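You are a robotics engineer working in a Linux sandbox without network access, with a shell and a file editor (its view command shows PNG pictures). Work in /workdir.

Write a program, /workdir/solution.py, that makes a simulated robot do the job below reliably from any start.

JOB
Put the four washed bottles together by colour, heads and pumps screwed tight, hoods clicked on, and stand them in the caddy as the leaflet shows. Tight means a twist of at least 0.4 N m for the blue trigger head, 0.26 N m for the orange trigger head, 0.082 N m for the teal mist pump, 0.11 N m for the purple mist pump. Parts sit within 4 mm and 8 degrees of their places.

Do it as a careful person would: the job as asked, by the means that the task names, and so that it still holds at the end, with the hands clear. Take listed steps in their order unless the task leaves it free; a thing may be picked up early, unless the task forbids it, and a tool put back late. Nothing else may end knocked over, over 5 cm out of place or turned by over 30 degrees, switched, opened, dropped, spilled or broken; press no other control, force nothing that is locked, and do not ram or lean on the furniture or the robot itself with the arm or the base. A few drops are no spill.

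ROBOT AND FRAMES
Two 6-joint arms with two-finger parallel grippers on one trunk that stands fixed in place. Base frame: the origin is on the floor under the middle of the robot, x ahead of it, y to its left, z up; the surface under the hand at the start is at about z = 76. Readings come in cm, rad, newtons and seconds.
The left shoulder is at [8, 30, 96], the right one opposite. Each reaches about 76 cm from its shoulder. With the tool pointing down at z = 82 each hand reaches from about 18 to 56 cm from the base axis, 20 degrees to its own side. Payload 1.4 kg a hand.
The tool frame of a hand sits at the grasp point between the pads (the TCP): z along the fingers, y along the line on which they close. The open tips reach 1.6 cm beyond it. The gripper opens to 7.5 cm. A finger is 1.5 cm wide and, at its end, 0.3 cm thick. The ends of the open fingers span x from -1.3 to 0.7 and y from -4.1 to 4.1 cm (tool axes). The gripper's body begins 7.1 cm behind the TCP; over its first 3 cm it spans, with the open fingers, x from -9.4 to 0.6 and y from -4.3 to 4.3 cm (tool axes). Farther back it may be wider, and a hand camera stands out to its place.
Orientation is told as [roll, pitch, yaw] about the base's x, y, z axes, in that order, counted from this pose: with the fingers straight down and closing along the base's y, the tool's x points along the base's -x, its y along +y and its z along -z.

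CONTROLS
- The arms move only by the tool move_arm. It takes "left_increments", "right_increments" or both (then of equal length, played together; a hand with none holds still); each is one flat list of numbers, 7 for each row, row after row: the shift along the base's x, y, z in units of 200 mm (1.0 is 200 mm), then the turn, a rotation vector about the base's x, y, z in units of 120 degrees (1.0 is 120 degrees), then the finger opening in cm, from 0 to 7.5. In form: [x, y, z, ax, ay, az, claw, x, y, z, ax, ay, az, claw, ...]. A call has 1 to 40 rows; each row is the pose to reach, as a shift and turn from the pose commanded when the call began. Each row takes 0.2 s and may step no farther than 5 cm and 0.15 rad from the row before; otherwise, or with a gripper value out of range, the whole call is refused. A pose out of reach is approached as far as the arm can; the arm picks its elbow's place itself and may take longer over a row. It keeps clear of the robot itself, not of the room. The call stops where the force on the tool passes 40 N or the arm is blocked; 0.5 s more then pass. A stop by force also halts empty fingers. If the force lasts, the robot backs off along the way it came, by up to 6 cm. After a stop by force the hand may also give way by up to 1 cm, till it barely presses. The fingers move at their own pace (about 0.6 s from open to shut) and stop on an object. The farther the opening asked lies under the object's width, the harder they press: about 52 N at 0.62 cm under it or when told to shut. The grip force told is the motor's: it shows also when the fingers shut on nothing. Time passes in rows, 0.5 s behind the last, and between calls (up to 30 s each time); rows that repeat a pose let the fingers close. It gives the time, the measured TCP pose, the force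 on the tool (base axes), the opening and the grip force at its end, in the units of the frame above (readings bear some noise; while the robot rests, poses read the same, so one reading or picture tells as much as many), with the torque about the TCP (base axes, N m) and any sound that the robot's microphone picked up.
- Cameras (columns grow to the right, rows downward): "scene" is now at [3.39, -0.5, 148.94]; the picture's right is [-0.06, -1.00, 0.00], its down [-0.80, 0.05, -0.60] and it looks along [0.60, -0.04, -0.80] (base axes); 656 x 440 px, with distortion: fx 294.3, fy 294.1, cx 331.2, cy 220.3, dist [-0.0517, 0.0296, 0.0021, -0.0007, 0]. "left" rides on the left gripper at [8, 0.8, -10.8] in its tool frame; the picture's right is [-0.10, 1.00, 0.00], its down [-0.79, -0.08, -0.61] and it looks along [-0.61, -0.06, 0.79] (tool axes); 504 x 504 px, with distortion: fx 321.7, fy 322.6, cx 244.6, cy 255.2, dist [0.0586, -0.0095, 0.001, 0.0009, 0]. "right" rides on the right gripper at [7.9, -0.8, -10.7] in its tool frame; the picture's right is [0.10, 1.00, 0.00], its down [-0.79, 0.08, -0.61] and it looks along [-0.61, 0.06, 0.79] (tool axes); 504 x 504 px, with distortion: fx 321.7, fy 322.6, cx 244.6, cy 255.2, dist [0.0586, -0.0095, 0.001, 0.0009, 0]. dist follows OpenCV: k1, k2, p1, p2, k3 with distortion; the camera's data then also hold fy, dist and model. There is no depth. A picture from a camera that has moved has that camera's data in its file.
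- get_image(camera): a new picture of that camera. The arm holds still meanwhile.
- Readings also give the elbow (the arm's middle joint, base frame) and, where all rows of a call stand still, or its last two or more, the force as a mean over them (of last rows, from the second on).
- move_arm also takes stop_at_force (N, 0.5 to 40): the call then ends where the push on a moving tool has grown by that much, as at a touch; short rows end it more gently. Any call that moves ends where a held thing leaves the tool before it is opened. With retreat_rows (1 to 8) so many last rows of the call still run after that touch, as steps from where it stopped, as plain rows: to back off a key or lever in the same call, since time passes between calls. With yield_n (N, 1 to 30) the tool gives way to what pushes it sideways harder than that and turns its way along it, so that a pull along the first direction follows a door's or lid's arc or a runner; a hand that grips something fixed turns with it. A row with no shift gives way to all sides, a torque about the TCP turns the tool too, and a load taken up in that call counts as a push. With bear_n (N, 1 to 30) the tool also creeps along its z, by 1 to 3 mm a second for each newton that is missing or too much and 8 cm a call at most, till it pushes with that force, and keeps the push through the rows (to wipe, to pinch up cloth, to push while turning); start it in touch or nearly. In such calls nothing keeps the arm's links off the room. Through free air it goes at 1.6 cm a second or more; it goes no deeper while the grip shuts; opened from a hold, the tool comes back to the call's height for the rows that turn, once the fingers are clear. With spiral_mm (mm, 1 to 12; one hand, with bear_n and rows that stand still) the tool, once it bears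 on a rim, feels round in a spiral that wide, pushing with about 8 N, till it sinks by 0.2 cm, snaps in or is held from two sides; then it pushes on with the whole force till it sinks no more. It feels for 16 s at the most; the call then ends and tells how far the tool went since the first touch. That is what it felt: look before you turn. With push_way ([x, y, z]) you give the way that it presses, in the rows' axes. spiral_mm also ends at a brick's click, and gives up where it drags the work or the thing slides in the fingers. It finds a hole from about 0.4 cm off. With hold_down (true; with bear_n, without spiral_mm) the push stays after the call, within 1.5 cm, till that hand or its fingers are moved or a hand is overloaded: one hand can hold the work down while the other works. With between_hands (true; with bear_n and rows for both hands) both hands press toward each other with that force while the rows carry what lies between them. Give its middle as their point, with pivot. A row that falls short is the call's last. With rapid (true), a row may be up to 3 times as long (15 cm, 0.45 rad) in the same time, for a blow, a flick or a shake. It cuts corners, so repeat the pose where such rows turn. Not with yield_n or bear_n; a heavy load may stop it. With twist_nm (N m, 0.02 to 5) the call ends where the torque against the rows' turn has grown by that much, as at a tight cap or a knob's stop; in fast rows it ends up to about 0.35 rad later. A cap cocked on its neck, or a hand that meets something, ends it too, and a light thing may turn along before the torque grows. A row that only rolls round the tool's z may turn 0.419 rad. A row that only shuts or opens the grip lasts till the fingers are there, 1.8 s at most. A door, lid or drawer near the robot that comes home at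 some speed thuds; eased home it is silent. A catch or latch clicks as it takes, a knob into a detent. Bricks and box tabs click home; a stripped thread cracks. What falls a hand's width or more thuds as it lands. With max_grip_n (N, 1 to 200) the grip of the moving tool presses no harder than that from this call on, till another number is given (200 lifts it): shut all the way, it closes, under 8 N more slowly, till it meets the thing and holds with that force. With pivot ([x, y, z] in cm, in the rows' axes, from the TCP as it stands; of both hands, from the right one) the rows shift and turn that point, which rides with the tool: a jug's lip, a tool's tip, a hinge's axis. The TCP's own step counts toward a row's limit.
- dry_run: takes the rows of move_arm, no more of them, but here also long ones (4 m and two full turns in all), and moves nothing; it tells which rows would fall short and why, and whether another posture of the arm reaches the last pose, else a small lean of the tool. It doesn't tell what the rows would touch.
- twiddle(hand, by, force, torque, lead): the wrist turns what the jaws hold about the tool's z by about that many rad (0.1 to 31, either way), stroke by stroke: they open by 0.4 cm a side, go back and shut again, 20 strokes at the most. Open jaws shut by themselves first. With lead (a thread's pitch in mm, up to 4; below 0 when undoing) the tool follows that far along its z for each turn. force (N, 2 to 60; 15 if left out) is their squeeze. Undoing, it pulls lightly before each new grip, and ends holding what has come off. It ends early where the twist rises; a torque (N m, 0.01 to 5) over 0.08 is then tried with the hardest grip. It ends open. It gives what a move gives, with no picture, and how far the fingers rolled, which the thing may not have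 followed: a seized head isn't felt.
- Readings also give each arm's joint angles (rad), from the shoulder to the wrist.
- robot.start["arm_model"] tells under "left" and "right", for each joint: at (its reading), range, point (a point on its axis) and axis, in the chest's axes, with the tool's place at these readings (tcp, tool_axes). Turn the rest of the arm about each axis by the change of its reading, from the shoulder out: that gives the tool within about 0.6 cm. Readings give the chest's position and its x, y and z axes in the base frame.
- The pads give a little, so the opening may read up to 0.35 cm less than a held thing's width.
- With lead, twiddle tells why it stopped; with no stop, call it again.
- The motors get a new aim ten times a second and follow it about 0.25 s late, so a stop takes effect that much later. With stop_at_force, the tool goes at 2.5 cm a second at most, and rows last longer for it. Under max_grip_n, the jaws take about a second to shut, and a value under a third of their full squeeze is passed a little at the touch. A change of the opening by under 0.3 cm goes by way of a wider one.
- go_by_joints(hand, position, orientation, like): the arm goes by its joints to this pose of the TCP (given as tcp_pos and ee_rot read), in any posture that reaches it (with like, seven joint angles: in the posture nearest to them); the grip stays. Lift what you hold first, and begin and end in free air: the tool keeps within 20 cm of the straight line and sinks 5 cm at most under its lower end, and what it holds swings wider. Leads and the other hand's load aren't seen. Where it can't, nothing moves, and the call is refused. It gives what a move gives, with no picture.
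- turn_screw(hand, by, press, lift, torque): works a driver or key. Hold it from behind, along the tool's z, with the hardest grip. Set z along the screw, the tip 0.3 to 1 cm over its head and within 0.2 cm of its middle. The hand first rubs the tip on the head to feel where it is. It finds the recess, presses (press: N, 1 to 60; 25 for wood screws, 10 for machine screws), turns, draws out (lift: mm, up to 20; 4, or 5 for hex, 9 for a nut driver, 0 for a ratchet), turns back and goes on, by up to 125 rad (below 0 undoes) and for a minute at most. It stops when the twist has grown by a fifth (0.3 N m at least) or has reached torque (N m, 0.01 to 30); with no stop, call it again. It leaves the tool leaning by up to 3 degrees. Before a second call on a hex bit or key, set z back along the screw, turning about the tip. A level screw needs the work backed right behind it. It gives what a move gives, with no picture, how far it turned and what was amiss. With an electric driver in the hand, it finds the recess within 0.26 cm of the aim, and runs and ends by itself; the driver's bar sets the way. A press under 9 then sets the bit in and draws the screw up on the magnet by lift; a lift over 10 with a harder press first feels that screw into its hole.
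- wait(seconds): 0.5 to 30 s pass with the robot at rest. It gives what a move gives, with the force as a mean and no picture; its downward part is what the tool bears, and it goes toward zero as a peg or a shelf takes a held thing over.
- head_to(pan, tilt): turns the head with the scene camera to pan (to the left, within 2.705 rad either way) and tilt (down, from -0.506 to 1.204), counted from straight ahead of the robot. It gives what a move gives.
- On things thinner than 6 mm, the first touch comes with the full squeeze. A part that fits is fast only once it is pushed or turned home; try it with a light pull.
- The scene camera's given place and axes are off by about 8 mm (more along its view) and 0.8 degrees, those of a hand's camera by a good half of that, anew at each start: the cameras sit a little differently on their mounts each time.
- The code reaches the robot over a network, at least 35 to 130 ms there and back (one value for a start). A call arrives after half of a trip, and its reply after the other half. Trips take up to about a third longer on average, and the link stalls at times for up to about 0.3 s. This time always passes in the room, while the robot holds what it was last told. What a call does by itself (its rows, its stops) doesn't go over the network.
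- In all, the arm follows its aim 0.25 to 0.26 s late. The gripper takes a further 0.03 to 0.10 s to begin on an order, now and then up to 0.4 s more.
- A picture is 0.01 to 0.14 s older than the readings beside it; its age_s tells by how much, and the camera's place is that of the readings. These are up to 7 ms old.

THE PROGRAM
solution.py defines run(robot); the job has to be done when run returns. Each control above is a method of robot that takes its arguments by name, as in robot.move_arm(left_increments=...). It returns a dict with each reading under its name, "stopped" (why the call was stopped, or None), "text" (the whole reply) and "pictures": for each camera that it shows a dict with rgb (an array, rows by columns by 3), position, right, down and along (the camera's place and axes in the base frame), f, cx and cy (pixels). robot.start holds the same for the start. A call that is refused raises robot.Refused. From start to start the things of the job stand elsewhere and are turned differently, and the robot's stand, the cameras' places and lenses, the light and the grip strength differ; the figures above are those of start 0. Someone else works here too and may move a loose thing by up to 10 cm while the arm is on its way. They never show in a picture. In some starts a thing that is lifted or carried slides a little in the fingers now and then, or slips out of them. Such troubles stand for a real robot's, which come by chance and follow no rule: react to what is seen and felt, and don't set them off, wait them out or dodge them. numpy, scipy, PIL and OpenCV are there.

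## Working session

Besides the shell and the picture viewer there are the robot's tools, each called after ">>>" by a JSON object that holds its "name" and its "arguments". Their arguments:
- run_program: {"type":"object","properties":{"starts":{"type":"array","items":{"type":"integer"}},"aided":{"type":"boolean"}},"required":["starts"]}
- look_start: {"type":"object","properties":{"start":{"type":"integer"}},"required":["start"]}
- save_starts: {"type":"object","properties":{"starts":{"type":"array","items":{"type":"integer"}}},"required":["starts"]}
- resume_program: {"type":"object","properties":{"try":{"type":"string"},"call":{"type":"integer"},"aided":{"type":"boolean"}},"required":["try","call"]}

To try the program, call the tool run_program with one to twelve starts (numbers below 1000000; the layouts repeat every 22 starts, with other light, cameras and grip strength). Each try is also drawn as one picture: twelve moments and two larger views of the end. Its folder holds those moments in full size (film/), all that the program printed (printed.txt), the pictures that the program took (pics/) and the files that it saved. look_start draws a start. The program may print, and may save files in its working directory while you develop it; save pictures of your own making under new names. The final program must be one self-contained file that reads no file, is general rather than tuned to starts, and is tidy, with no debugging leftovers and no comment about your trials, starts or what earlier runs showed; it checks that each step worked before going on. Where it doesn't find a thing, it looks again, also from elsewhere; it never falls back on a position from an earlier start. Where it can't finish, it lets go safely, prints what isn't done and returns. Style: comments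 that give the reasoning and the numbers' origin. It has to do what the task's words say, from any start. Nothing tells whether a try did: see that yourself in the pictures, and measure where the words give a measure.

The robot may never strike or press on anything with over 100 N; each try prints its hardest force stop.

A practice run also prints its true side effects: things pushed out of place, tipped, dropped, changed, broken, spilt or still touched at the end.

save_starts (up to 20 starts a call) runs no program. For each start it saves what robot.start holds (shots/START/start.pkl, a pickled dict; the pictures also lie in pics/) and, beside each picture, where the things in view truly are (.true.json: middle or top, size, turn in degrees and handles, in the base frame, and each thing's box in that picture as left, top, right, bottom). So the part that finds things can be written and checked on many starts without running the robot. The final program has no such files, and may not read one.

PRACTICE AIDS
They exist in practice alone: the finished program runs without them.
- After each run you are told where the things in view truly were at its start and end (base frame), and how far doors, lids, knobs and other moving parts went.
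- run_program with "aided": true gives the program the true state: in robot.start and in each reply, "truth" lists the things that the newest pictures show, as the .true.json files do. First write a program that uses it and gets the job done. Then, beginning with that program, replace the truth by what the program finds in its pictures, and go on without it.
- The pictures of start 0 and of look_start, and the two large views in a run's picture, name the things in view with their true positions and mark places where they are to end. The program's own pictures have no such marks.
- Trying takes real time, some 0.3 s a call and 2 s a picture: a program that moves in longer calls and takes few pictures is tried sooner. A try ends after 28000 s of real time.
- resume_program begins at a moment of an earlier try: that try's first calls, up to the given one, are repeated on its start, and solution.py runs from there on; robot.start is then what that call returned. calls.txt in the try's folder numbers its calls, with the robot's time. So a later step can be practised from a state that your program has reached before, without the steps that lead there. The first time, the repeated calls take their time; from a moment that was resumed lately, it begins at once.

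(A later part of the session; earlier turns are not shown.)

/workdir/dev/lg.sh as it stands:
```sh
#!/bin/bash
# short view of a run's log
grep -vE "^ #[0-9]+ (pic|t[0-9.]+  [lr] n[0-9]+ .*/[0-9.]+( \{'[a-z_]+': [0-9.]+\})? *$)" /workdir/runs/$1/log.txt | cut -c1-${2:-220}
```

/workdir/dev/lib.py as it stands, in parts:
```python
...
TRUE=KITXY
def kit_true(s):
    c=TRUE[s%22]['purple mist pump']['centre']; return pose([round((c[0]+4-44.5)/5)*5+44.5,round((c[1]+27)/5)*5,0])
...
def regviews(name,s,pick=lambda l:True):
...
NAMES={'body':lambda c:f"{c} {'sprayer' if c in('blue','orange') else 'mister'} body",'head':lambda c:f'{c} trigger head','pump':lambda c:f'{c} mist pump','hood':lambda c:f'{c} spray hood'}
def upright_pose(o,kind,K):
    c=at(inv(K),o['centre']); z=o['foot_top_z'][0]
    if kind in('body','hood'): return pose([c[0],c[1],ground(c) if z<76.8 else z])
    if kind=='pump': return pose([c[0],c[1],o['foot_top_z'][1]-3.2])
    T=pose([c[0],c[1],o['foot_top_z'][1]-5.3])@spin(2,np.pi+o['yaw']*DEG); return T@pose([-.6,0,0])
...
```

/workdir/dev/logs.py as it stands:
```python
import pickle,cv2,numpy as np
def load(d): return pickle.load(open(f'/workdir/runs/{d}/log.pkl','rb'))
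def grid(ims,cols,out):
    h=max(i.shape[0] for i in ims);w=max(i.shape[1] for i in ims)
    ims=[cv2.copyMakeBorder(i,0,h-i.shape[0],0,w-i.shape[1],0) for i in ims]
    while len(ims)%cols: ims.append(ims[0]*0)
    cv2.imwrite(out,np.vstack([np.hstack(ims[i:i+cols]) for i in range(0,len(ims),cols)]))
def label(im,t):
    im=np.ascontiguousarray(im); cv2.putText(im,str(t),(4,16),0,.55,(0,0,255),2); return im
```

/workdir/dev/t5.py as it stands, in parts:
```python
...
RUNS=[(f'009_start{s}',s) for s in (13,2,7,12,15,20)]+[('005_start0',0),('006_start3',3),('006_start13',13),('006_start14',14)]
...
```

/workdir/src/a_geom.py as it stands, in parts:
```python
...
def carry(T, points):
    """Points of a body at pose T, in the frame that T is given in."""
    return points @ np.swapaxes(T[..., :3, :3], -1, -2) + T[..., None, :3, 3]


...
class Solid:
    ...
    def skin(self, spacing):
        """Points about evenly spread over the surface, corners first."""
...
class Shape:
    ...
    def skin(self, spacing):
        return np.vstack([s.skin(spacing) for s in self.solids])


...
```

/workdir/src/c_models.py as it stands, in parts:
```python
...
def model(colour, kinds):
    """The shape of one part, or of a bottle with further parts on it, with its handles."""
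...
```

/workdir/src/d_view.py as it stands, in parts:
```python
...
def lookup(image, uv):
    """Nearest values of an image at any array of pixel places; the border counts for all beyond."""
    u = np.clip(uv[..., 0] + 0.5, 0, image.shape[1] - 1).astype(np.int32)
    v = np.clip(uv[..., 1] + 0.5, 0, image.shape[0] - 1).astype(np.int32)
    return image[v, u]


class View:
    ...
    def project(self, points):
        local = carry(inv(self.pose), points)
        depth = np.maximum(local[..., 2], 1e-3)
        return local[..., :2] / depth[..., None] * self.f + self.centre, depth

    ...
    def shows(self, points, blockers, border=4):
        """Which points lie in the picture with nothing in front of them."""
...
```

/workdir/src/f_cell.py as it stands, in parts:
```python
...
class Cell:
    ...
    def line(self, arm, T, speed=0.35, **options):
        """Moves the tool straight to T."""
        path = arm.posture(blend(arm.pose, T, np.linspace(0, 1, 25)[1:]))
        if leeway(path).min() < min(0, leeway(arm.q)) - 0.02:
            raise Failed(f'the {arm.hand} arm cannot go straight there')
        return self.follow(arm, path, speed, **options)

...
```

View /workdir/v/a.png

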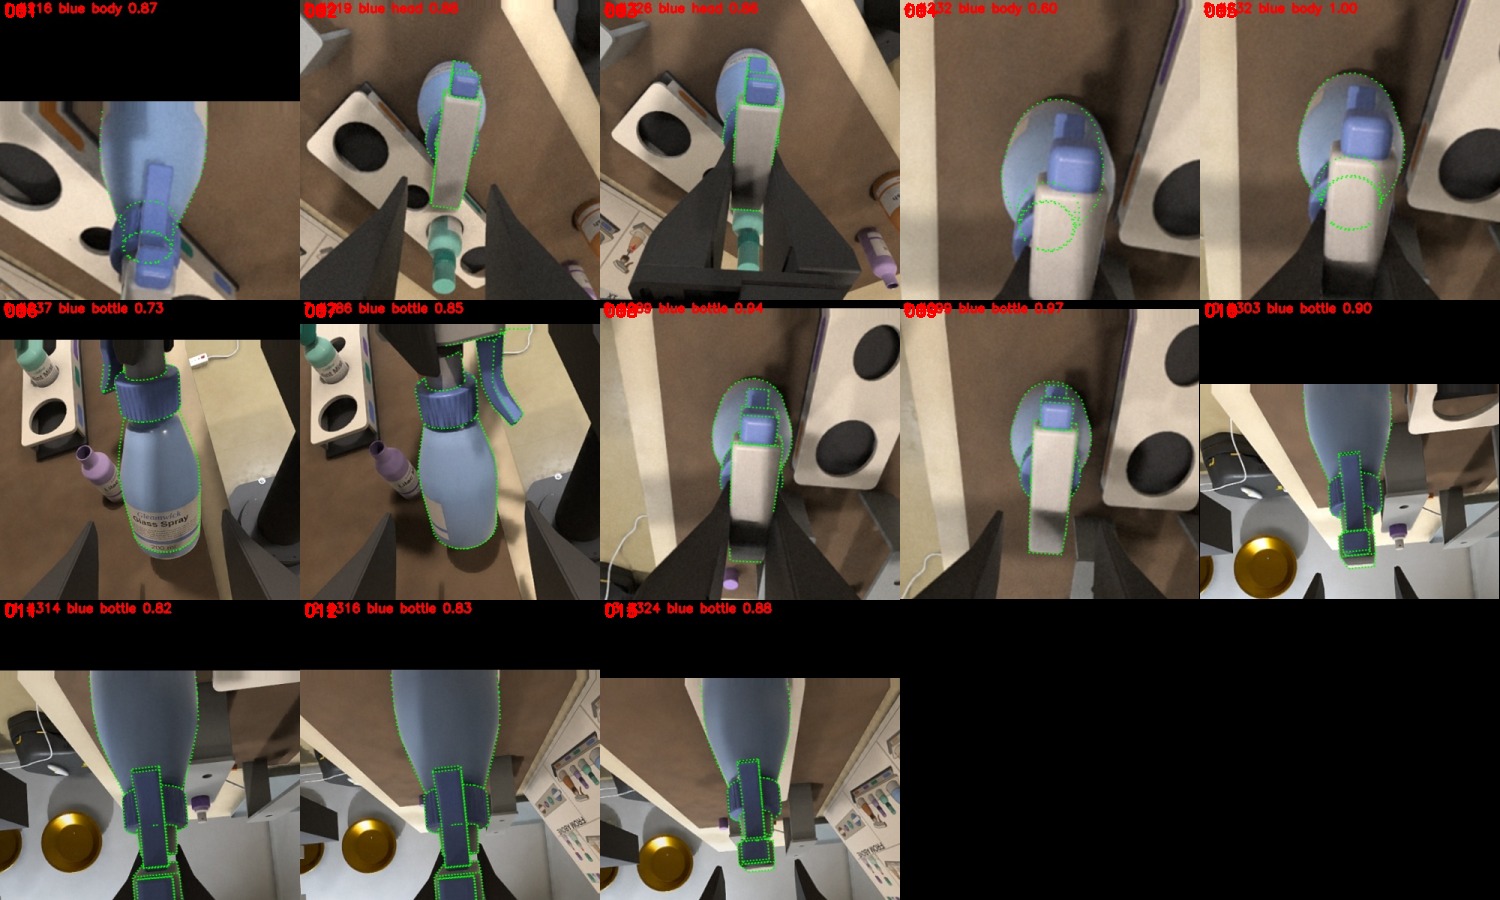

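```bash
cd /workdir
cd dev; cat > t9.py <<'E'
from lib import *
from t5 import RUNS
def chroma(rgb,k=12):
    r,g,b=np.moveaxis(np.log(rgb+k),-1,0); return np.stack([r-g,b-(r+g)/2,(r+g+b)/3],-1)
D={}
def add(k,x): D.setdefault(k,[]).append(x)
views=[]
for n,s in RUNS: views+=[(s,v) for v in regviews(n,s)[::2]] if n.startswith('009') else []
def surf(v,P,blk):
    P=P[v.shows(P,blk)]; return lookup(v.rgb,v.project(P)[0])
g=np.mgrid[-16:12:1.5,-37:37:1.5].reshape(2,-1).T; MATP=np.c_[g,np.full(len(g),76.7)]
g=np.mgrid[-3.6:3.7:7.2,-13:13:.7].reshape(2,-1).T; CADP=np.c_[g,np.full(len(g),80.25)]
g=np.mgrid[-19:25:1.5,41:47:1.5].reshape(2,-1).T; g=np.r_[g,np.mgrid[-19:5:1.5,-60:-41:1.5].reshape(2,-1).T]; BP=np.c_[g,np.full(len(g),76.1)]
g=np.mgrid[14:30:1.5,-66:-42:1.5].reshape(2,-1).T; TP=np.c_[g,np.full(len(g),76.4)]
for s,v in views:
    K=kit_true(s); th=[]
    for c in CLOSURE:
        for k in ('body',CLOSURE[c])+(('hood',) if CLOSURE[c]=='pump' else ()):
            o=TRUE[s][NAMES[k](c)]
            if o.get('tilt',9)<2: th.append((c,k,model(c,(k,)),upright_pose(o,k,K)))
    blk=[(x,T,.1) for x,T in FURNITURE]; allb=blk+[(x,T,.3) for _,_,x,T in th]
    m=surf(v,MATP,allb)
    if len(m)<40: continue
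    ref=np.median(chroma(m),0); cad=surf(v,CADP,allb[1:])
    if len(cad)>15: add('cadmed',[np.median(chroma(cad),0)-ref])
    add('ref',[ref])
    add('mat',chroma(m)-ref); add('bench',chroma(surf(v,BP,allb))-ref); add('tray',chroma(surf(v,TP,allb))-ref); add('caddy',chroma(cad)-ref)
    for c,k,sh,T in th:
        for so in sh.solids:
            if so.paint==c:
                P=so.skin(.4); P=P[P[:,2]>(6.3 if k=='body' else -9)]; ctr=(so.low+so.high)/2; P=(P-ctr)*[.7,.7,.85]+ctr
                P=carry(T,P); add(c+' '+k,chroma(surf(v,P,blk+[(x,A,.2) for _,_,x,A in th if x is not sh]))-ref)
D={k:np.vstack(x) for k,x in D.items()}
pickle.dump(D,open('col.pkl','wb'))
for k,x in D.items(): print(k,len(x),'med',np.median(x,0),'p10',np.percentile(x,10,0),'p90',np.percentile(x,90,0))
im=np.full((900,1100,3),255,np.uint8)
cols={'blue':(255,100,0),'teal':(120,180,0),'purple':(200,0,160),'orange':(0,130,255),'mat':(30,50,90),'bench':(0,220,220),'tray':(250,200,150),'caddy':(150,150,150)}
for k,x in D.items():
    c=cols.get(k.split()[0])
    if c is None: continue
    if 'body' in k: c=tuple(int(.6*a) for a in c)
    for p in x[RNG.permutation(len(x))[:2500]]: cv2.circle(im,(int(650+p[0]*450),int(480-p[1]*400)),1,c,-1)
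cv2.line(im,(650,0),(650,900),0);cv2.line(im,(0,480),(1100,480),0)
cv2.imwrite('../v/a.png',im)
E
python t9.py
```

```text
cadmed 60 med [-0.12  0.19  0.88] p10 [-0.14  0.16  0.77] p90 [-0.11  0.22  0.97]
ref 78 med [ 0.16 -0.29  4.46] p10 [ 0.09 -0.34  4.26] p90 [ 0.2  -0.21  4.65]
mat 23556 med [0. 0. 0.] p10 [-0.03 -0.04 -0.35] p90 [0.02 0.06 0.18]
bench 5430 med [-0.12  0.14  0.82] p10 [-0.15  0.02  0.57] p90 [-0.07  0.19  1.04]
tray 2653 med [-0.26  0.38  0.65] p10 [-0.28  0.32  0.5 ] p90 [-0.23  0.4   0.7 ]
caddy 3908 med [-0.12  0.19  0.89] p10 [-0.14  0.15  0.6 ] p90 [-0.11  0.23  1.  ]
teal body 5884 med [-0.49  0.35  0.26] p10 [-0.6   0.29 -0.82] p90 [-0.44  0.44  0.66]
teal pump 5745 med [-0.52  0.42  0.24] p10 [-0.94  0.24 -0.34] p90 [-0.15  0.59  0.84]
teal hood 7141 med [-0.52  0.39  0.5 ] p10 [-0.61  0.25 -0.27] p90 [-0.4   0.46  0.8 ]
purple body 4511 med [-0.03  0.43  0.4 ] p10 [-0.06  0.38 -0.76] p90 [0.01 0.5  0.7 ]
purple pump 4063 med [-0.05  0.52  0.31] p10 [-0.16  0.28 -0.17] p90 [0.06 0.65 0.81]
purple hood 4299 med [-0.    0.51  0.31] p10 [-0.04  0.4  -0.28] p90 [0.06 0.58 0.83]
blue body 18731 med [-0.32  0.54  0.51] p10 [-0.37  0.5  -0.53] p90 [-0.29  0.62  0.74]
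blue head 6535 med [-0.3   0.66  0.3 ] p10 [-0.34  0.25 -0.1 ] p90 [-0.14  0.76  0.74]
orange body 15465 med [ 0.23 -0.45  0.02] p10 [ 0.17 -0.57 -0.96] p90 [ 0.28 -0.31  0.28]
```

View /workdir/v/a.png

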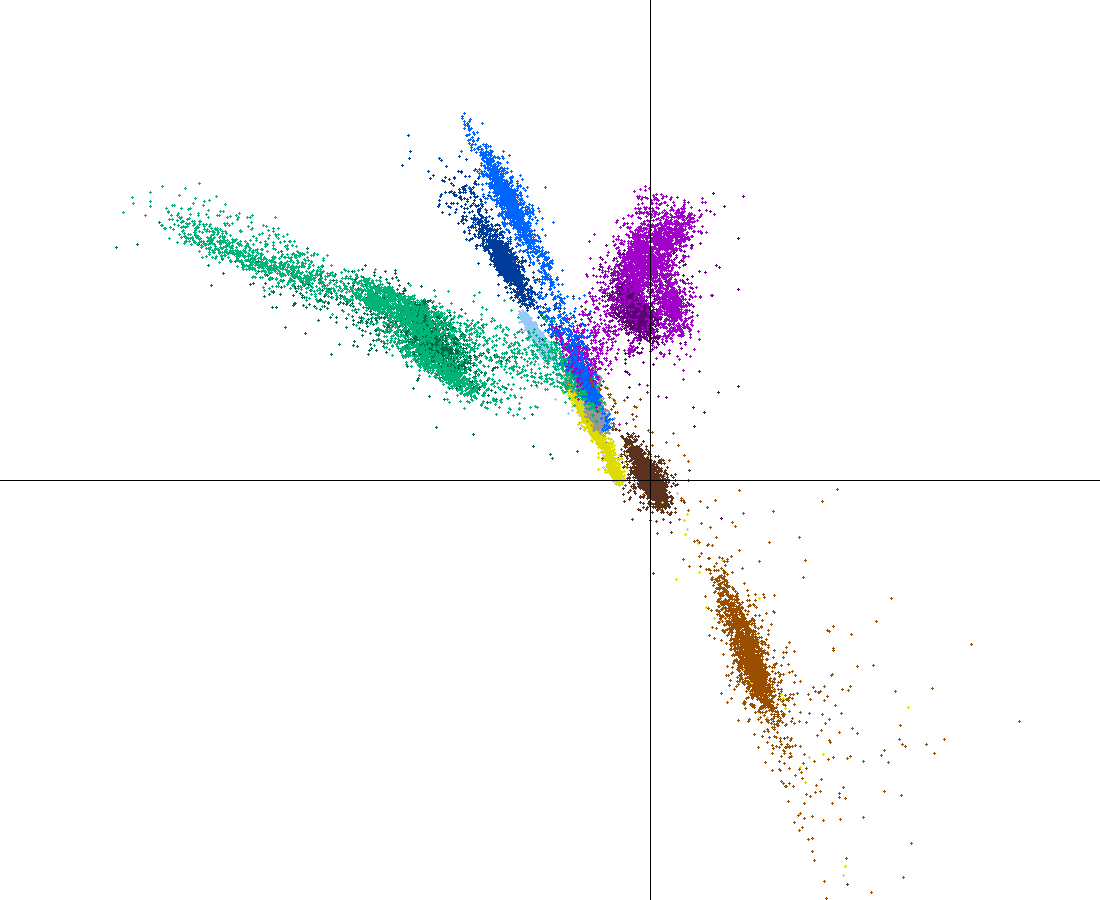

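```bash
cd /workdir; ls; wc -l src/*.py dev/*.py
```

```text
dev
pics
runs
shots
solution.py
src
start0
v
   251 src/a_geom.py
    58 src/b_arm.py
   140 src/c_models.py
   175 src/d_view.py
    62 src/e_calib.py
   218 src/f_cell.py
   333 src/g_plan.py
   117 src/h_hands.py
    51 src/i_screw.py
    44 dev/ba.py
    67 dev/drv.py
    21 dev/err.py
    10 dev/err2.py
    44 dev/err3.py
    89 dev/ex.py
    30 dev/fing.py
    32 dev/fing2.py
    47 dev/kin.py
    31 dev/kit.py
    26 dev/kit2.py
    25 dev/kit3.py
    66 dev/lib.py
     9 dev/logs.py
    11 dev/mont.py
    45 dev/parts.py
    26 dev/regall.py
    16 dev/t1.py
    23 dev/t2.py
    17 dev/t3.py
    16 dev/t4.py
    25 dev/t5.py
    19 dev/t6.py
    13 dev/t7.py
    11 dev/t8.py
    44 dev/t9.py
  2212 total
```

```bash
cd /workdir; cat src/a_geom.py src/b_arm.py src/c_models.py
```

```text
import itertools
from functools import lru_cache

import cv2
import numpy as np
from scipy.spatial import ConvexHull
from scipy.spatial.transform import Rotation

cv2.setNumThreads(1)
RNG = np.random.default_rng(0)
DEG = np.pi / 180
UP = np.array([0.0, 0.0, 1.0])
norm = np.linalg.norm


class Failed(Exception):
    """A step did not work; the caller looks again and tries anew."""


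# ---------------------------------------------------------------------------------------------
# Poses are 4 x 4 matrices in cm. Most helpers also take stacks of them.
# ---------------------------------------------------------------------------------------------

def unit(v):
    v = np.asarray(v, float)
    return v / np.maximum(norm(v, axis=-1, keepdims=True), 1e-9)


def rot(vector):
    vector = np.asarray(vector, float)
    return Rotation.from_rotvec(vector.reshape(-1, 3)).as_matrix().reshape(vector.shape + (3,))


def rotvec(R):
    return Rotation.from_matrix(R.reshape(-1, 3, 3)).as_rotvec().reshape(R.shape[:-1])


def pose(p=(0, 0, 0), R=np.eye(3)):
    p, R = np.asarray(p, float), np.asarray(R, float)
    T = np.zeros(np.broadcast_shapes(p.shape[:-1], R.shape[:-2]) + (4, 4))
    T[..., :3, :3], T[..., :3, 3], T[..., 3, 3] = R, p, 1
    return T


def spin(axis, angle):
    """The pose that turns by angle about coordinate axis 0, 1 or 2."""
    angle = np.asarray(angle, float)
    T = np.zeros(angle.shape + (4, 4))
    i, j = (axis + 1) % 3, (axis + 2) % 3
    T[..., axis, axis] = T[..., 3, 3] = 1
    T[..., i, i] = T[..., j, j] = np.cos(angle)
    T[..., j, i], T[..., i, j] = np.sin(angle), -np.sin(angle)
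    return T


def inv(T):
    R = np.swapaxes(T[..., :3, :3], -1, -2)
    return pose(-(R @ T[..., :3, 3:])[..., 0], R)


def carry(T, points):
    """Points of a body at pose T, in the frame that T is given in."""
    return points @ np.swapaxes(T[..., :3, :3], -1, -2) + T[..., None, :3, 3]


def at(T, point):
    return T[..., :3, :3] @ np.asarray(point, float) + T[..., :3, 3]


def shifted(T, by):
    return pose(by) @ T


def nudged(T, step, pivot):
    """T after a shift step[:3] and a turn step[3:] about pivot, both in the outer frame's axes."""
    R = rot(step[..., 3:])
    return pose(pivot + step[..., :3] - (R @ pivot[..., None])[..., 0], R) @ T


def step_between(A, B, pivot):
    """The step with which nudged() takes A to B."""
    D = B @ inv(A)
    return np.concatenate([at(D, pivot) - pivot, rotvec(D[..., :3, :3])], -1)


def blend(A, B, parts):
    """Poses on the straight way from A to B."""
    pivot = A[:3, 3]
    return nudged(A, np.outer(parts, step_between(A, B, pivot)), pivot)


def swing(a, b):
    """The shortest rotation that takes direction a to b."""
    axis = np.cross(a, b)
    return rot(unit(axis) * np.arctan2(norm(axis, axis=-1), np.sum(a * b, -1))[..., None])


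def angle(a, b):
    return np.arccos(np.clip(np.sum(unit(a) * unit(b), -1), -1, 1))


def wrap(a):
    return (a + np.pi) % (2 * np.pi) - np.pi


def spread(shift, turn):
    """Covariance of a step from its standard deviations in cm and degrees."""
    return np.diag(np.r_[np.ones(3) * shift, np.ones(3) * turn * DEG] ** 2)


# ---------------------------------------------------------------------------------------------
# Shapes are unions of convex solids. The same model serves for collision tests, for what hides
# what, and for the outlines that are matched with the pictures.
# ---------------------------------------------------------------------------------------------

def box(xs, ys, zs):
    return np.array(list(itertools.product(xs, ys, zs)), float)


def ring(radius, z, centre=(0, 0), sides=20):
    a = np.arange(sides) * 2 * np.pi / sides
    return np.c_[centre[0] + radius * np.cos(a), centre[1] + radius * np.sin(a), np.full(sides, z)]


def lathe(profile, centre=(0, 0), sides=20):
    return np.vstack([ring(r, z, centre, sides) for r, z in profile])


def slab(outline, half_width):
    """An (x, z) outline drawn out to both sides along y."""
    return np.array([(x, y, z) for x, z in outline for y in (-half_width, half_width)], float)


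def plate(xs, ys, zs, corner):
    """A box with rounded upright corners."""
    centres = itertools.product((xs[0] + corner, xs[1] - corner), (ys[0] + corner, ys[1] - corner))
    return np.vstack([ring(corner, z, c, 12) for c in centres for z in zs])


class Solid:
    def __init__(self, points, paint=''):
        hull = ConvexHull(points)
        self.paint, self.corners = paint, points[hull.vertices]
        self.low, self.high = points.min(0), points.max(0)
        self.planes = np.unique(hull.equations.round(4) + 0.0, axis=0)
        self.triangles, normals = points[hull.simplices], hull.equations[:, :3]
        self.edges = []  # both ends, then the normals of both faces
        for face, others in enumerate(hull.neighbors):
            for k, other in enumerate(others):
                if face < other and normals[face] @ normals[other] < 0.9999:
                    ends = np.delete(self.triangles[face], k, 0)
                    self.edges.append([*ends, normals[face], normals[other]])

    def gap(self, points):
        """Distance to the solid, below zero inside. Off a corner it errs on the near side."""
        outside = norm(np.maximum(np.maximum(self.low - points, points - self.high), 0), axis=1)
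        faces = (points @ self.planes[:, :3].T + self.planes[:, 3]).max(1)
        return np.where(faces > 0, np.maximum(faces, outside), faces)

    def entry(self, eye, rays, grow):
        """The multiple of each ray at which it enters the solid, or infinity."""
        found = np.full(len(rays), np.inf)
        middle = (self.low + self.high) / 2 - eye
        radius = norm(self.high - self.low) / 2 + abs(grow)
        near = np.flatnonzero(middle @ middle - (unit(rays) @ middle) ** 2 < radius ** 2)
        slope = rays[near] @ self.planes[:, :3].T
        slope[slope == 0] = 1e-9
        t = (grow - self.planes[:, :3] @ eye - self.planes[:, 3]) / slope
        enter = np.where(slope < 0, t, -np.inf).max(1)
        leave = np.where(slope > 0, t, np.inf).min(1)
        found[near] = np.where((enter < leave) & (enter > 0), enter, np.inf)
        return found

    def skin(self, spacing):
        """Points about evenly spread over the surface, corners first."""
        dense = [self.corners]
        for a, b, c in self.triangles:
            n = int(2 * max(norm(b - a), norm(c - a), norm(c - b)) / spacing) + 2
            u, v = np.mgrid[0:1:n * 1j, 0:1:n * 1j].reshape(2, -1, 1)
            dense.append((a + u * (b - a) + v * (c - a))[(u + v)[:, 0] < 1.001])
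        dense = np.vstack(dense)
        return dense[np.sort(np.unique(np.round(dense / spacing), axis=0, return_index=True)[1])]


class Shape:
    def __init__(self, solids, marks=()):
        """marks are closed lines on an upward face, such as a hole's rim."""
        self.solids = solids
        edges, paints = [], []
        for solid in filter(lambda s: s.paint, solids):
            # Where two solids of one paint butt, nothing shows.
            a, b, n1, n2 = np.array(solid.edges).transpose(1, 0, 2)
            shown = np.ones(len(a), bool)
            for other in solids:
                if other is not solid and other.paint == solid.paint:
                    for way in (1, -1):
                        shown &= other.gap((a + b) / 2 + 0.03 * way * unit(n1 - n2)) > -0.005
            edges += list(itertools.compress(solid.edges, shown))
            paints += [solid.paint] * shown.sum()
        for line in marks:
            edges += [[a, b, UP, UP] for a, b in zip(line, np.roll(line, 1, 0))]
            paints += ['mark'] * len(line)
        self.edges, self.paints = np.array(edges).reshape(-1, 4, 3), np.array(paints)
        bend = np.sum(self.edges[:, 2] * self.edges[:, 3], 1)
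        self.sharp = (bend < np.cos(55 * DEG)) | (self.paints == 'mark')
        self.corners = np.vstack([s.corners for s in solids])
        self.low, self.high = self.corners.min(0), self.corners.max(0)
        bulk = np.vstack([s.corners for s in solids if s.paint != 'tube'])
        self.centre = (bulk.min(0) + bulk.max(0)) / 2 * UP

    def gap(self, T, points, reach=3.0):
        """Distance of each point from the shape at pose T, capped at reach."""
        found = np.full(len(points), reach)
        outer = carry(T, self.corners)
        near = np.flatnonzero(within(points, outer.min(0) - reach, outer.max(0) + reach))
        local = carry(inv(T), points[near])
        for solid in self.solids if len(near) else ():
            inside = within(local, solid.low - reach, solid.high + reach)
            found[near[inside]] = np.minimum(found[near[inside]], solid.gap(local[inside]))
        return found

    def entry(self, T, eye, rays, grow=0.0):
        eye, rays = at(inv(T), eye), rays @ T[:3, :3]
        return np.min([s.entry(eye, rays, grow) for s in self.solids], 0)

    def outline(self, eye, step):
        """Points on the silhouette and the creases that face eye, step rad apart as it sees them,
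        with their edge's direction, the way out of the solid and the paint inside the edge."""
        a, b, n1, n2 = self.edges.transpose(1, 0, 2)
        faces1, faces2 = np.sum(n1 * (eye - a), 1) > 0, np.sum(n2 * (eye - a), 1) > 0
        rim = faces1 != faces2
        span = np.where(rim | (self.sharp & faces1), angle(a - eye, b - eye), 0)
        ends = np.cumsum(span)
        stops = np.arange(step / 2, ends[-1], step)
        i = np.searchsorted(ends, stops)
        part = 1 - (ends[i] - stops) / span[i]
        far_a, far_b = norm(a[i] - eye, axis=1), norm(b[i] - eye, axis=1)
        part = (part * far_a / (part * far_a + (1 - part) * far_b))[:, None]
        return (a[i] + part * (b[i] - a[i]), unit(b[i] - a[i]), n1[i] + n2[i],
                np.where(rim[i], self.paints[i], 'crease'))

    @lru_cache(None)
    def skin(self, spacing):
        return np.vstack([s.skin(spacing) for s in self.solids])


def within(points, low, high):
    inside = (points[:, 2] > low[2]) & (points[:, 2] < high[2])
    for k in (0, 1):
        inside &= (points[:, k] > low[k]) & (points[:, k] < high[k])
    return inside


# ---------------------------------------------------------------------------------------------
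# Arm kinematics. Lengths and joint ranges are those of robot.start["arm_model"]; the joint that
# cannot move is left out. A yaw joint carries three parallel pitch joints, then a side bend and
# a roll whose axes meet in the wrist point, so the inverse has a closed form.
# ---------------------------------------------------------------------------------------------

SIDE = {'left': 1, 'right': -1}
OTHER = {'left': 'right', 'right': 'left'}
JOINT_LOW = np.array([-2.583, -1.536, 0.035, -1.536, 0.035, -2.059])
JOINT_HIGH = np.array([3.019, 2.059, 3.054, 1.536, 3.107, 2.059])
UPPER_ARM, FOREARM, FOREARM_KINK, WRIST_LINK = 26.4, 25.22, 0.2402, 7.39
WRIST = np.array([-4.37, 0, -16.66])  # the wrist point in the tool frame
TOOL_DOWN = np.diag([-1.0, 1, -1, 1])


def chain(hand, q):
    """Shoulder, elbow, last pitch joint and wrist point, and the tool's pose."""
    q, s = np.moveaxis(np.asarray(q, float), -1, 0), SIDE[hand]
    azimuth, pitch = -s * q[0], q[1] + q[2] + q[3]

    def link(length, a):
        return length * np.stack([np.sin(a) * np.cos(azimuth), np.sin(a) * np.sin(azimuth), np.cos(a)], -1)
    links = [link(2, np.pi / 2 + 0 * pitch) + [6, 30 * s, 96], link(UPPER_ARM, q[1]),
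             link(FOREARM, q[1] + q[2] - FOREARM_KINK), link(WRIST_LINK, pitch)]
    joints = np.cumsum(np.stack(links, -2), -2)
    T = spin(2, azimuth) @ spin(1, pitch - np.pi) @ spin(0, s * (q[4] - np.pi / 2)) @ spin(2, s * q[5]) @ TOOL_DOWN
    T[..., :3, 3] = joints[..., 3, :] - T[..., :3, :3] @ WRIST
    return joints, T


def forward(hand, q):
    return chain(hand, q)[1]


def inverse(hand, T):
    """Joint angles for a tool pose. Out of reach, the elbow comes out beyond its range."""
    s = SIDE[hand]
    x, y, h = np.moveaxis(at(T, WRIST) - [6, 30 * s, 96], -1, 0)
    azimuth = np.arctan2(y, x)
    local = spin(2, -azimuth) @ T
    pitch = np.arctan2(local[..., 0, 2], local[..., 2, 2]) % (2 * np.pi)
    bend = np.arcsin(np.clip(local[..., 1, 2], -1, 1))
    rest = spin(0, -bend) @ spin(1, np.pi - pitch) @ local @ TOOL_DOWN
    r, h = np.hypot(x, y) - 2 - WRIST_LINK * np.sin(pitch), h - WRIST_LINK * np.cos(pitch)
    fold = (r * r + h * h - UPPER_ARM ** 2 - FOREARM ** 2) / (2 * UPPER_ARM * FOREARM)
    elbow = np.arccos(np.clip(fold, -1, 1))
    shoulder = np.arctan2(r, h) - np.arctan2(FOREARM * np.sin(elbow), UPPER_ARM + FOREARM * np.cos(elbow))
    elbow = np.where(fold < 1, elbow + FOREARM_KINK, -fold)
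    return np.stack([-s * azimuth, shoulder, elbow, pitch - shoulder - elbow, np.pi / 2 + s * bend,
                     s * np.arctan2(rest[..., 1, 0], rest[..., 0, 0])], -1)


def leeway(q):
    """How far, in rad, a posture is from a joint's end, a straight elbow or the wrist's dead point."""
    ends = np.minimum(q - JOINT_LOW, JOINT_HIGH - q).min(-1)
    return np.minimum(ends, np.minimum((q[..., 2] - FOREARM_KINK - 0.1) * 0.6, 1.4 - abs(q[..., 4] - np.pi / 2)))


# ---------------------------------------------------------------------------------------------
# The robot's own shape, in the tool frame, as measured in pictures of it.
# ---------------------------------------------------------------------------------------------

def finger(side):
    """One finger with its inner face at y = 0. A section is z, then the spans in x and y."""
    sections = [box(xs, np.multiply(ys, side), [z]) for z, xs, ys in (
        (1.40, (-0.60, 0.68), (-0.03, 0.22)), (-1.42, (-2.94, 0.80), (0.05, 0.63)),
        (-5.07, (-5.96, 0.82), (0.16, 2.13)), (-5.9, (-7.4, 0.82), (0.2, 2.4)), (-8.5, (-9.5, 0.82), (0.2, 2.4)))]
    shape = Shape([Solid(np.vstack(sections[0:2]), 'dark'), Solid(np.vstack(sections[1:3]), 'dark'),
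                   Solid(np.vstack(sections[2:]))])
    shape.sharp[:] = False  # black on black: only the silhouette shows
    return shape


FINGERS = {side: finger(side) for side in (1, -1)}
PALM = Shape([Solid(box((-9.4, 0.9), (-4.4, 4.4), (-9.3, -6.3))),
              Solid(lathe([(3.0, -20), (3.0, -9)], WRIST[:2], 12))])
MOUNT = {hand: pose([7.96, 0.79 * s, -10.73]) @ spin(2, 0.0997 * s) @ spin(1, -0.6575) @ spin(2, np.pi / 2)
         for hand, s in SIDE.items()}
CAMERA_BODY = {hand: Shape([Solid(carry(MOUNT[hand], box((-1.4, 1.4), (-1.4, 1.4), (-1.7, 0.6)))),
                            Solid(box((-2, 7.5), (-1.2, 1.2), (-11.7, -10.3)))]) for hand in SIDE}


def fingers(T, opening):
    return [(shape, T @ pose([0, side * opening / 2, 0])) for side, shape in FINGERS.items()]


# ---------------------------------------------------------------------------------------------
# The furniture of the job, in the kit frame: the origin lies on the floor under the caddy's
# middle. Mat, racks, leaflet and tray keep their places round the caddy. Sizes are measured
# from pictures, to about half a millimetre.
# ---------------------------------------------------------------------------------------------

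BENCH_TOP, MAT_TOP, CADDY_FLOOR, CADDY_TOP = 76.0, 76.6, 77.4, 80.2
MAT_X, MAT_Y = (-17, 13), (-38, 38)
BENCH_X, BENCH_Y = (-20.5, 51), (-78, 62)
# The leaflet's order from left to right, with each hole's y and radius.
HOLES = {'blue': (10.2, 2.9), 'teal': (2.8, 2.0), 'purple': (-2.8, 1.7), 'orange': (-10.2, 2.65)}


def rack(xs, ys, top):
    legs = [Solid(box(xs, (y - 0.2, y + 0.2), (MAT_TOP, top - 0.4)), 'leg') for y in (ys[0] + 0.45, ys[1] - 0.45)]
    return Shape([Solid(plate(xs, ys, (top - 0.4, top), 0.4), 'grey')] + legs)


CADDY = Shape([Solid(plate((-4.12, 4.12), (-14, 14), (CADDY_TOP - 0.05, CADDY_TOP), 0.8), 'white'),
               Solid(box((-4.0, 4.0), (-13.7, 13.7), (MAT_TOP, CADDY_TOP - 0.05)))],
              [ring(radius, CADDY_TOP, (0, y), 32) for y, radius in HOLES.values()])
PUMP_RACK = rack((-6.2, -1.8), (-30, -17), 84.4)
HEAD_RACK = rack((4.3, 8.7), (-36, -16), 86.6)
MAT = Shape([Solid(box(MAT_X, MAT_Y, (MAT_TOP - 0.05, MAT_TOP)), 'mat')])
LEAFLET = Shape([Solid(slab([(14.3, 76.7), (29.3, 102.7), (29.35, 102.65), (14.35, 76.65)], 21.1) - [0, 15, 0], 'white'),
                 Solid(slab([(14.5, 76), (29.3, 102), (33.7, 76)], 20.8) - [0, 15, 0])])
TRAY_POSE = pose([21.7, -54.3, 0]) @ spin(2, 3 * DEG)
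TRAY_RIM = Shape([Solid(plate((-12.15, 12.15), (-16.7, 16.7), (77.92, 77.97), 2.3), 'tray')])
TRAY = Shape([Solid(box(xs, ys, (BENCH_TOP, top))) for xs, ys, top in (
    ((-12.1, -11.2), (-16.5, 16.5), 78), ((11.2, 12.1), (-16.5, 16.5), 78), ((-12, 12), (-16.7, -15.7), 78),
    ((-12, 12), (15.7, 16.7), 78), ((-12, 12), (-16.5, 16.5), 76.3))])
BENCH = Shape([Solid(box(BENCH_X, BENCH_Y, (BENCH_TOP - 0.05, BENCH_TOP)), 'bench')])
HOME = np.eye(4)
FURNITURE = [(shape, HOME) for shape in (CADDY, PUMP_RACK, HEAD_RACK, LEAFLET)]
LANDMARKS = FURNITURE + [(MAT, HOME), (BENCH, HOME), (TRAY_RIM, TRAY_POSE)]
# Sponge, basin, funnel, soap, beaker and brush as generous drums, then the wall and the side table.
CLUTTER = [(Shape([Solid(lathe([(radius, BENCH_TOP), (radius, BENCH_TOP + height)], (x, y), 10))]), HOME)
           for x, y, radius, height in ((20.5, 53, 6.3, 3.5), (43, 47, 14, 11), (36, 11, 4.5, 10),
                                        (46, 21.5, 4.5, 17), (47, -56, 4.5, 11), (46, -69, 6, 5))]
CLUTTER += [(Shape([Solid(box(*spans))]), HOME) for spans in (((51, 70), (-99, 99), (70, 170)),
                                                              ((-20, 20), (62, 99), (70, 88)))]
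FIXTURES = FURNITURE + CLUTTER + [(TRAY, TRAY_POSE)]


def ground(points, border=0.0):
    """Height of the mat or the bench under points."""
    x, y = points[..., 0], points[..., 1]
    on_mat = (x > MAT_X[0] - border) & (x < MAT_X[1] + border) & (abs(y) < MAT_Y[1] + border)
    return np.where(on_mat, MAT_TOP, BENCH_TOP)


# ---------------------------------------------------------------------------------------------
# The parts. Each has its z along its axis, from a bottle's bottom or the lower rim of a collar
# or hood; a trigger head's nozzle points along its x.
# ---------------------------------------------------------------------------------------------

# Profile as (radius, z), then the neck's radius and the height of its lip.
BODIES = {
    'blue': ([(2.3, 0), (2.82, 0.5), (2.82, 4.9), (2.73, 6.5), (2.19, 8.3), (1.43, 10.3)], 1.21, 11.75),
    'orange': ([(2.03, 0), (2.56, 0.5), (2.56, 4.9), (2.46, 6.5), (2.08, 8.3), (1.39, 10.25)], 1.21, 11.75),
    'teal': ([(1.53, 0), (1.91, 0.4), (1.91, 6.1), (1.76, 6.6), (1.3, 7.1), (0.8, 7.5)], 0.74, 8.85),
    'purple': ([(1.23, 0), (1.62, 0.4), (1.62, 6.05), (1.56, 6.6), (1.23, 7.1), (0.8, 7.5)], 0.74, 8.85)}
CLOSURE = {'teal': 'pump', 'purple': 'pump', 'blue': 'head', 'orange': 'head'}
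TUBE = {'pump': 6.8, 'head': 9.1}
SEAT = {'pump': 7.72, 'head': 10.25}  # a tight collar's lower rim above the bottle's bottom
LOOSE = {'pump': 8.1, 'head': 10.9}  # the same before the thread takes
HOOD_SEAT = SEAT['pump'] + 1.42


def pieces(kind, colour):
    """A part's solids as (points, paint), and its handles as (what, lowest z, highest z, width)."""
    if kind == 'body':
        profile, neck, lip = BODIES[colour]
        return ([(lathe(profile), colour), (lathe([(neck, profile[-1][1]), (neck, lip)]), colour)],
                [('body', 0.6, 6.3, 2 * profile[1][0]), ('neck', profile[-1][1] + 0.1, lip, 2 * neck)])
    if kind == 'hood':
        return [(lathe([(1.09, 0), (1.09, 2.33)]), colour)], [('hood', 0, 2.33, 2.18)]
    if kind == 'pump':
        return ([(lathe([(1.17, 0), (1.17, 1.32), (1.05, 1.44)]), colour),
                 (lathe([(0.9, 1.44), (0.9, 1.76), (0.57, 1.93)]), 'white'),
                 (lathe([(0.57, 1.93), (0.57, 3.2)], sides=12), 'white'),
                 (lathe([(0.15, -TUBE[kind]), (0.15, 0)], sides=8), 'tube')],
                [('collar', 0, 1.35, 2.34)])
    shroud = [(-3.26, 3.75), (-3.23, 4.21), (-1.21, 5.16), (3.55, 5.16), (3.55, 4.12), (0.5, 3.56), (-1.5, 3.5)]
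    knee = [(2.99, 2.1), (2.45, 2.0)]
    return ([(lathe([(1.66, 0), (1.66, 1.57), (1.51, 1.72)]), colour),
             (lathe([(1.06, 1.72), (0.95, 3.12)], sides=14), 'white'), (slab(shroud, 0.88), 'white'),
             (box((3.55, 4.5), (-0.61, 0.61), (4.22, 5.14)), colour),
             (slab([(2.21, 3.8), (3.1, 3.8)] + knee, 0.5), colour),
             (slab(knee + [(3.06, 0.99), (4.05, 0.23), (4.27, 0.45)], 0.5), colour),
             (lathe([(0.2, -TUBE[kind]), (0.2, 0)], sides=8), 'tube')],
            [('collar', 0, 1.6, 3.32), ('shroud', 3.6, 5.16, 1.76), ('tube', -TUBE[kind], -0.5, 0.4)])


@lru_cache(None)
def model(colour, kinds):
    """The shape of one part, or of a bottle with further parts on it, with its handles."""
    solids, handles, marks = [], [], []
    for k, kind in enumerate(kinds):
        z = SEAT.get(kind, HOOD_SEAT) if k else 0
        own, grips = pieces(kind, colour)
        hidden = (('tube',) if k else ()) + (('white',) if 'hood' in kinds else ())
        solids += [Solid(points + z * UP, paint) for points, paint in own if paint not in hidden]
        handles += [(what, low + z, high + z, width) for what, low, high, width in grips
                    if len(kinds) == 1 or what in ('body', 'collar', 'shroud')]
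    if kinds == ('body',):
        marks = [ring(BODIES[colour][1] - 0.06, BODIES[colour][2])]
    shape = Shape(solids, marks)
    shape.handles = handles
    return shape
```

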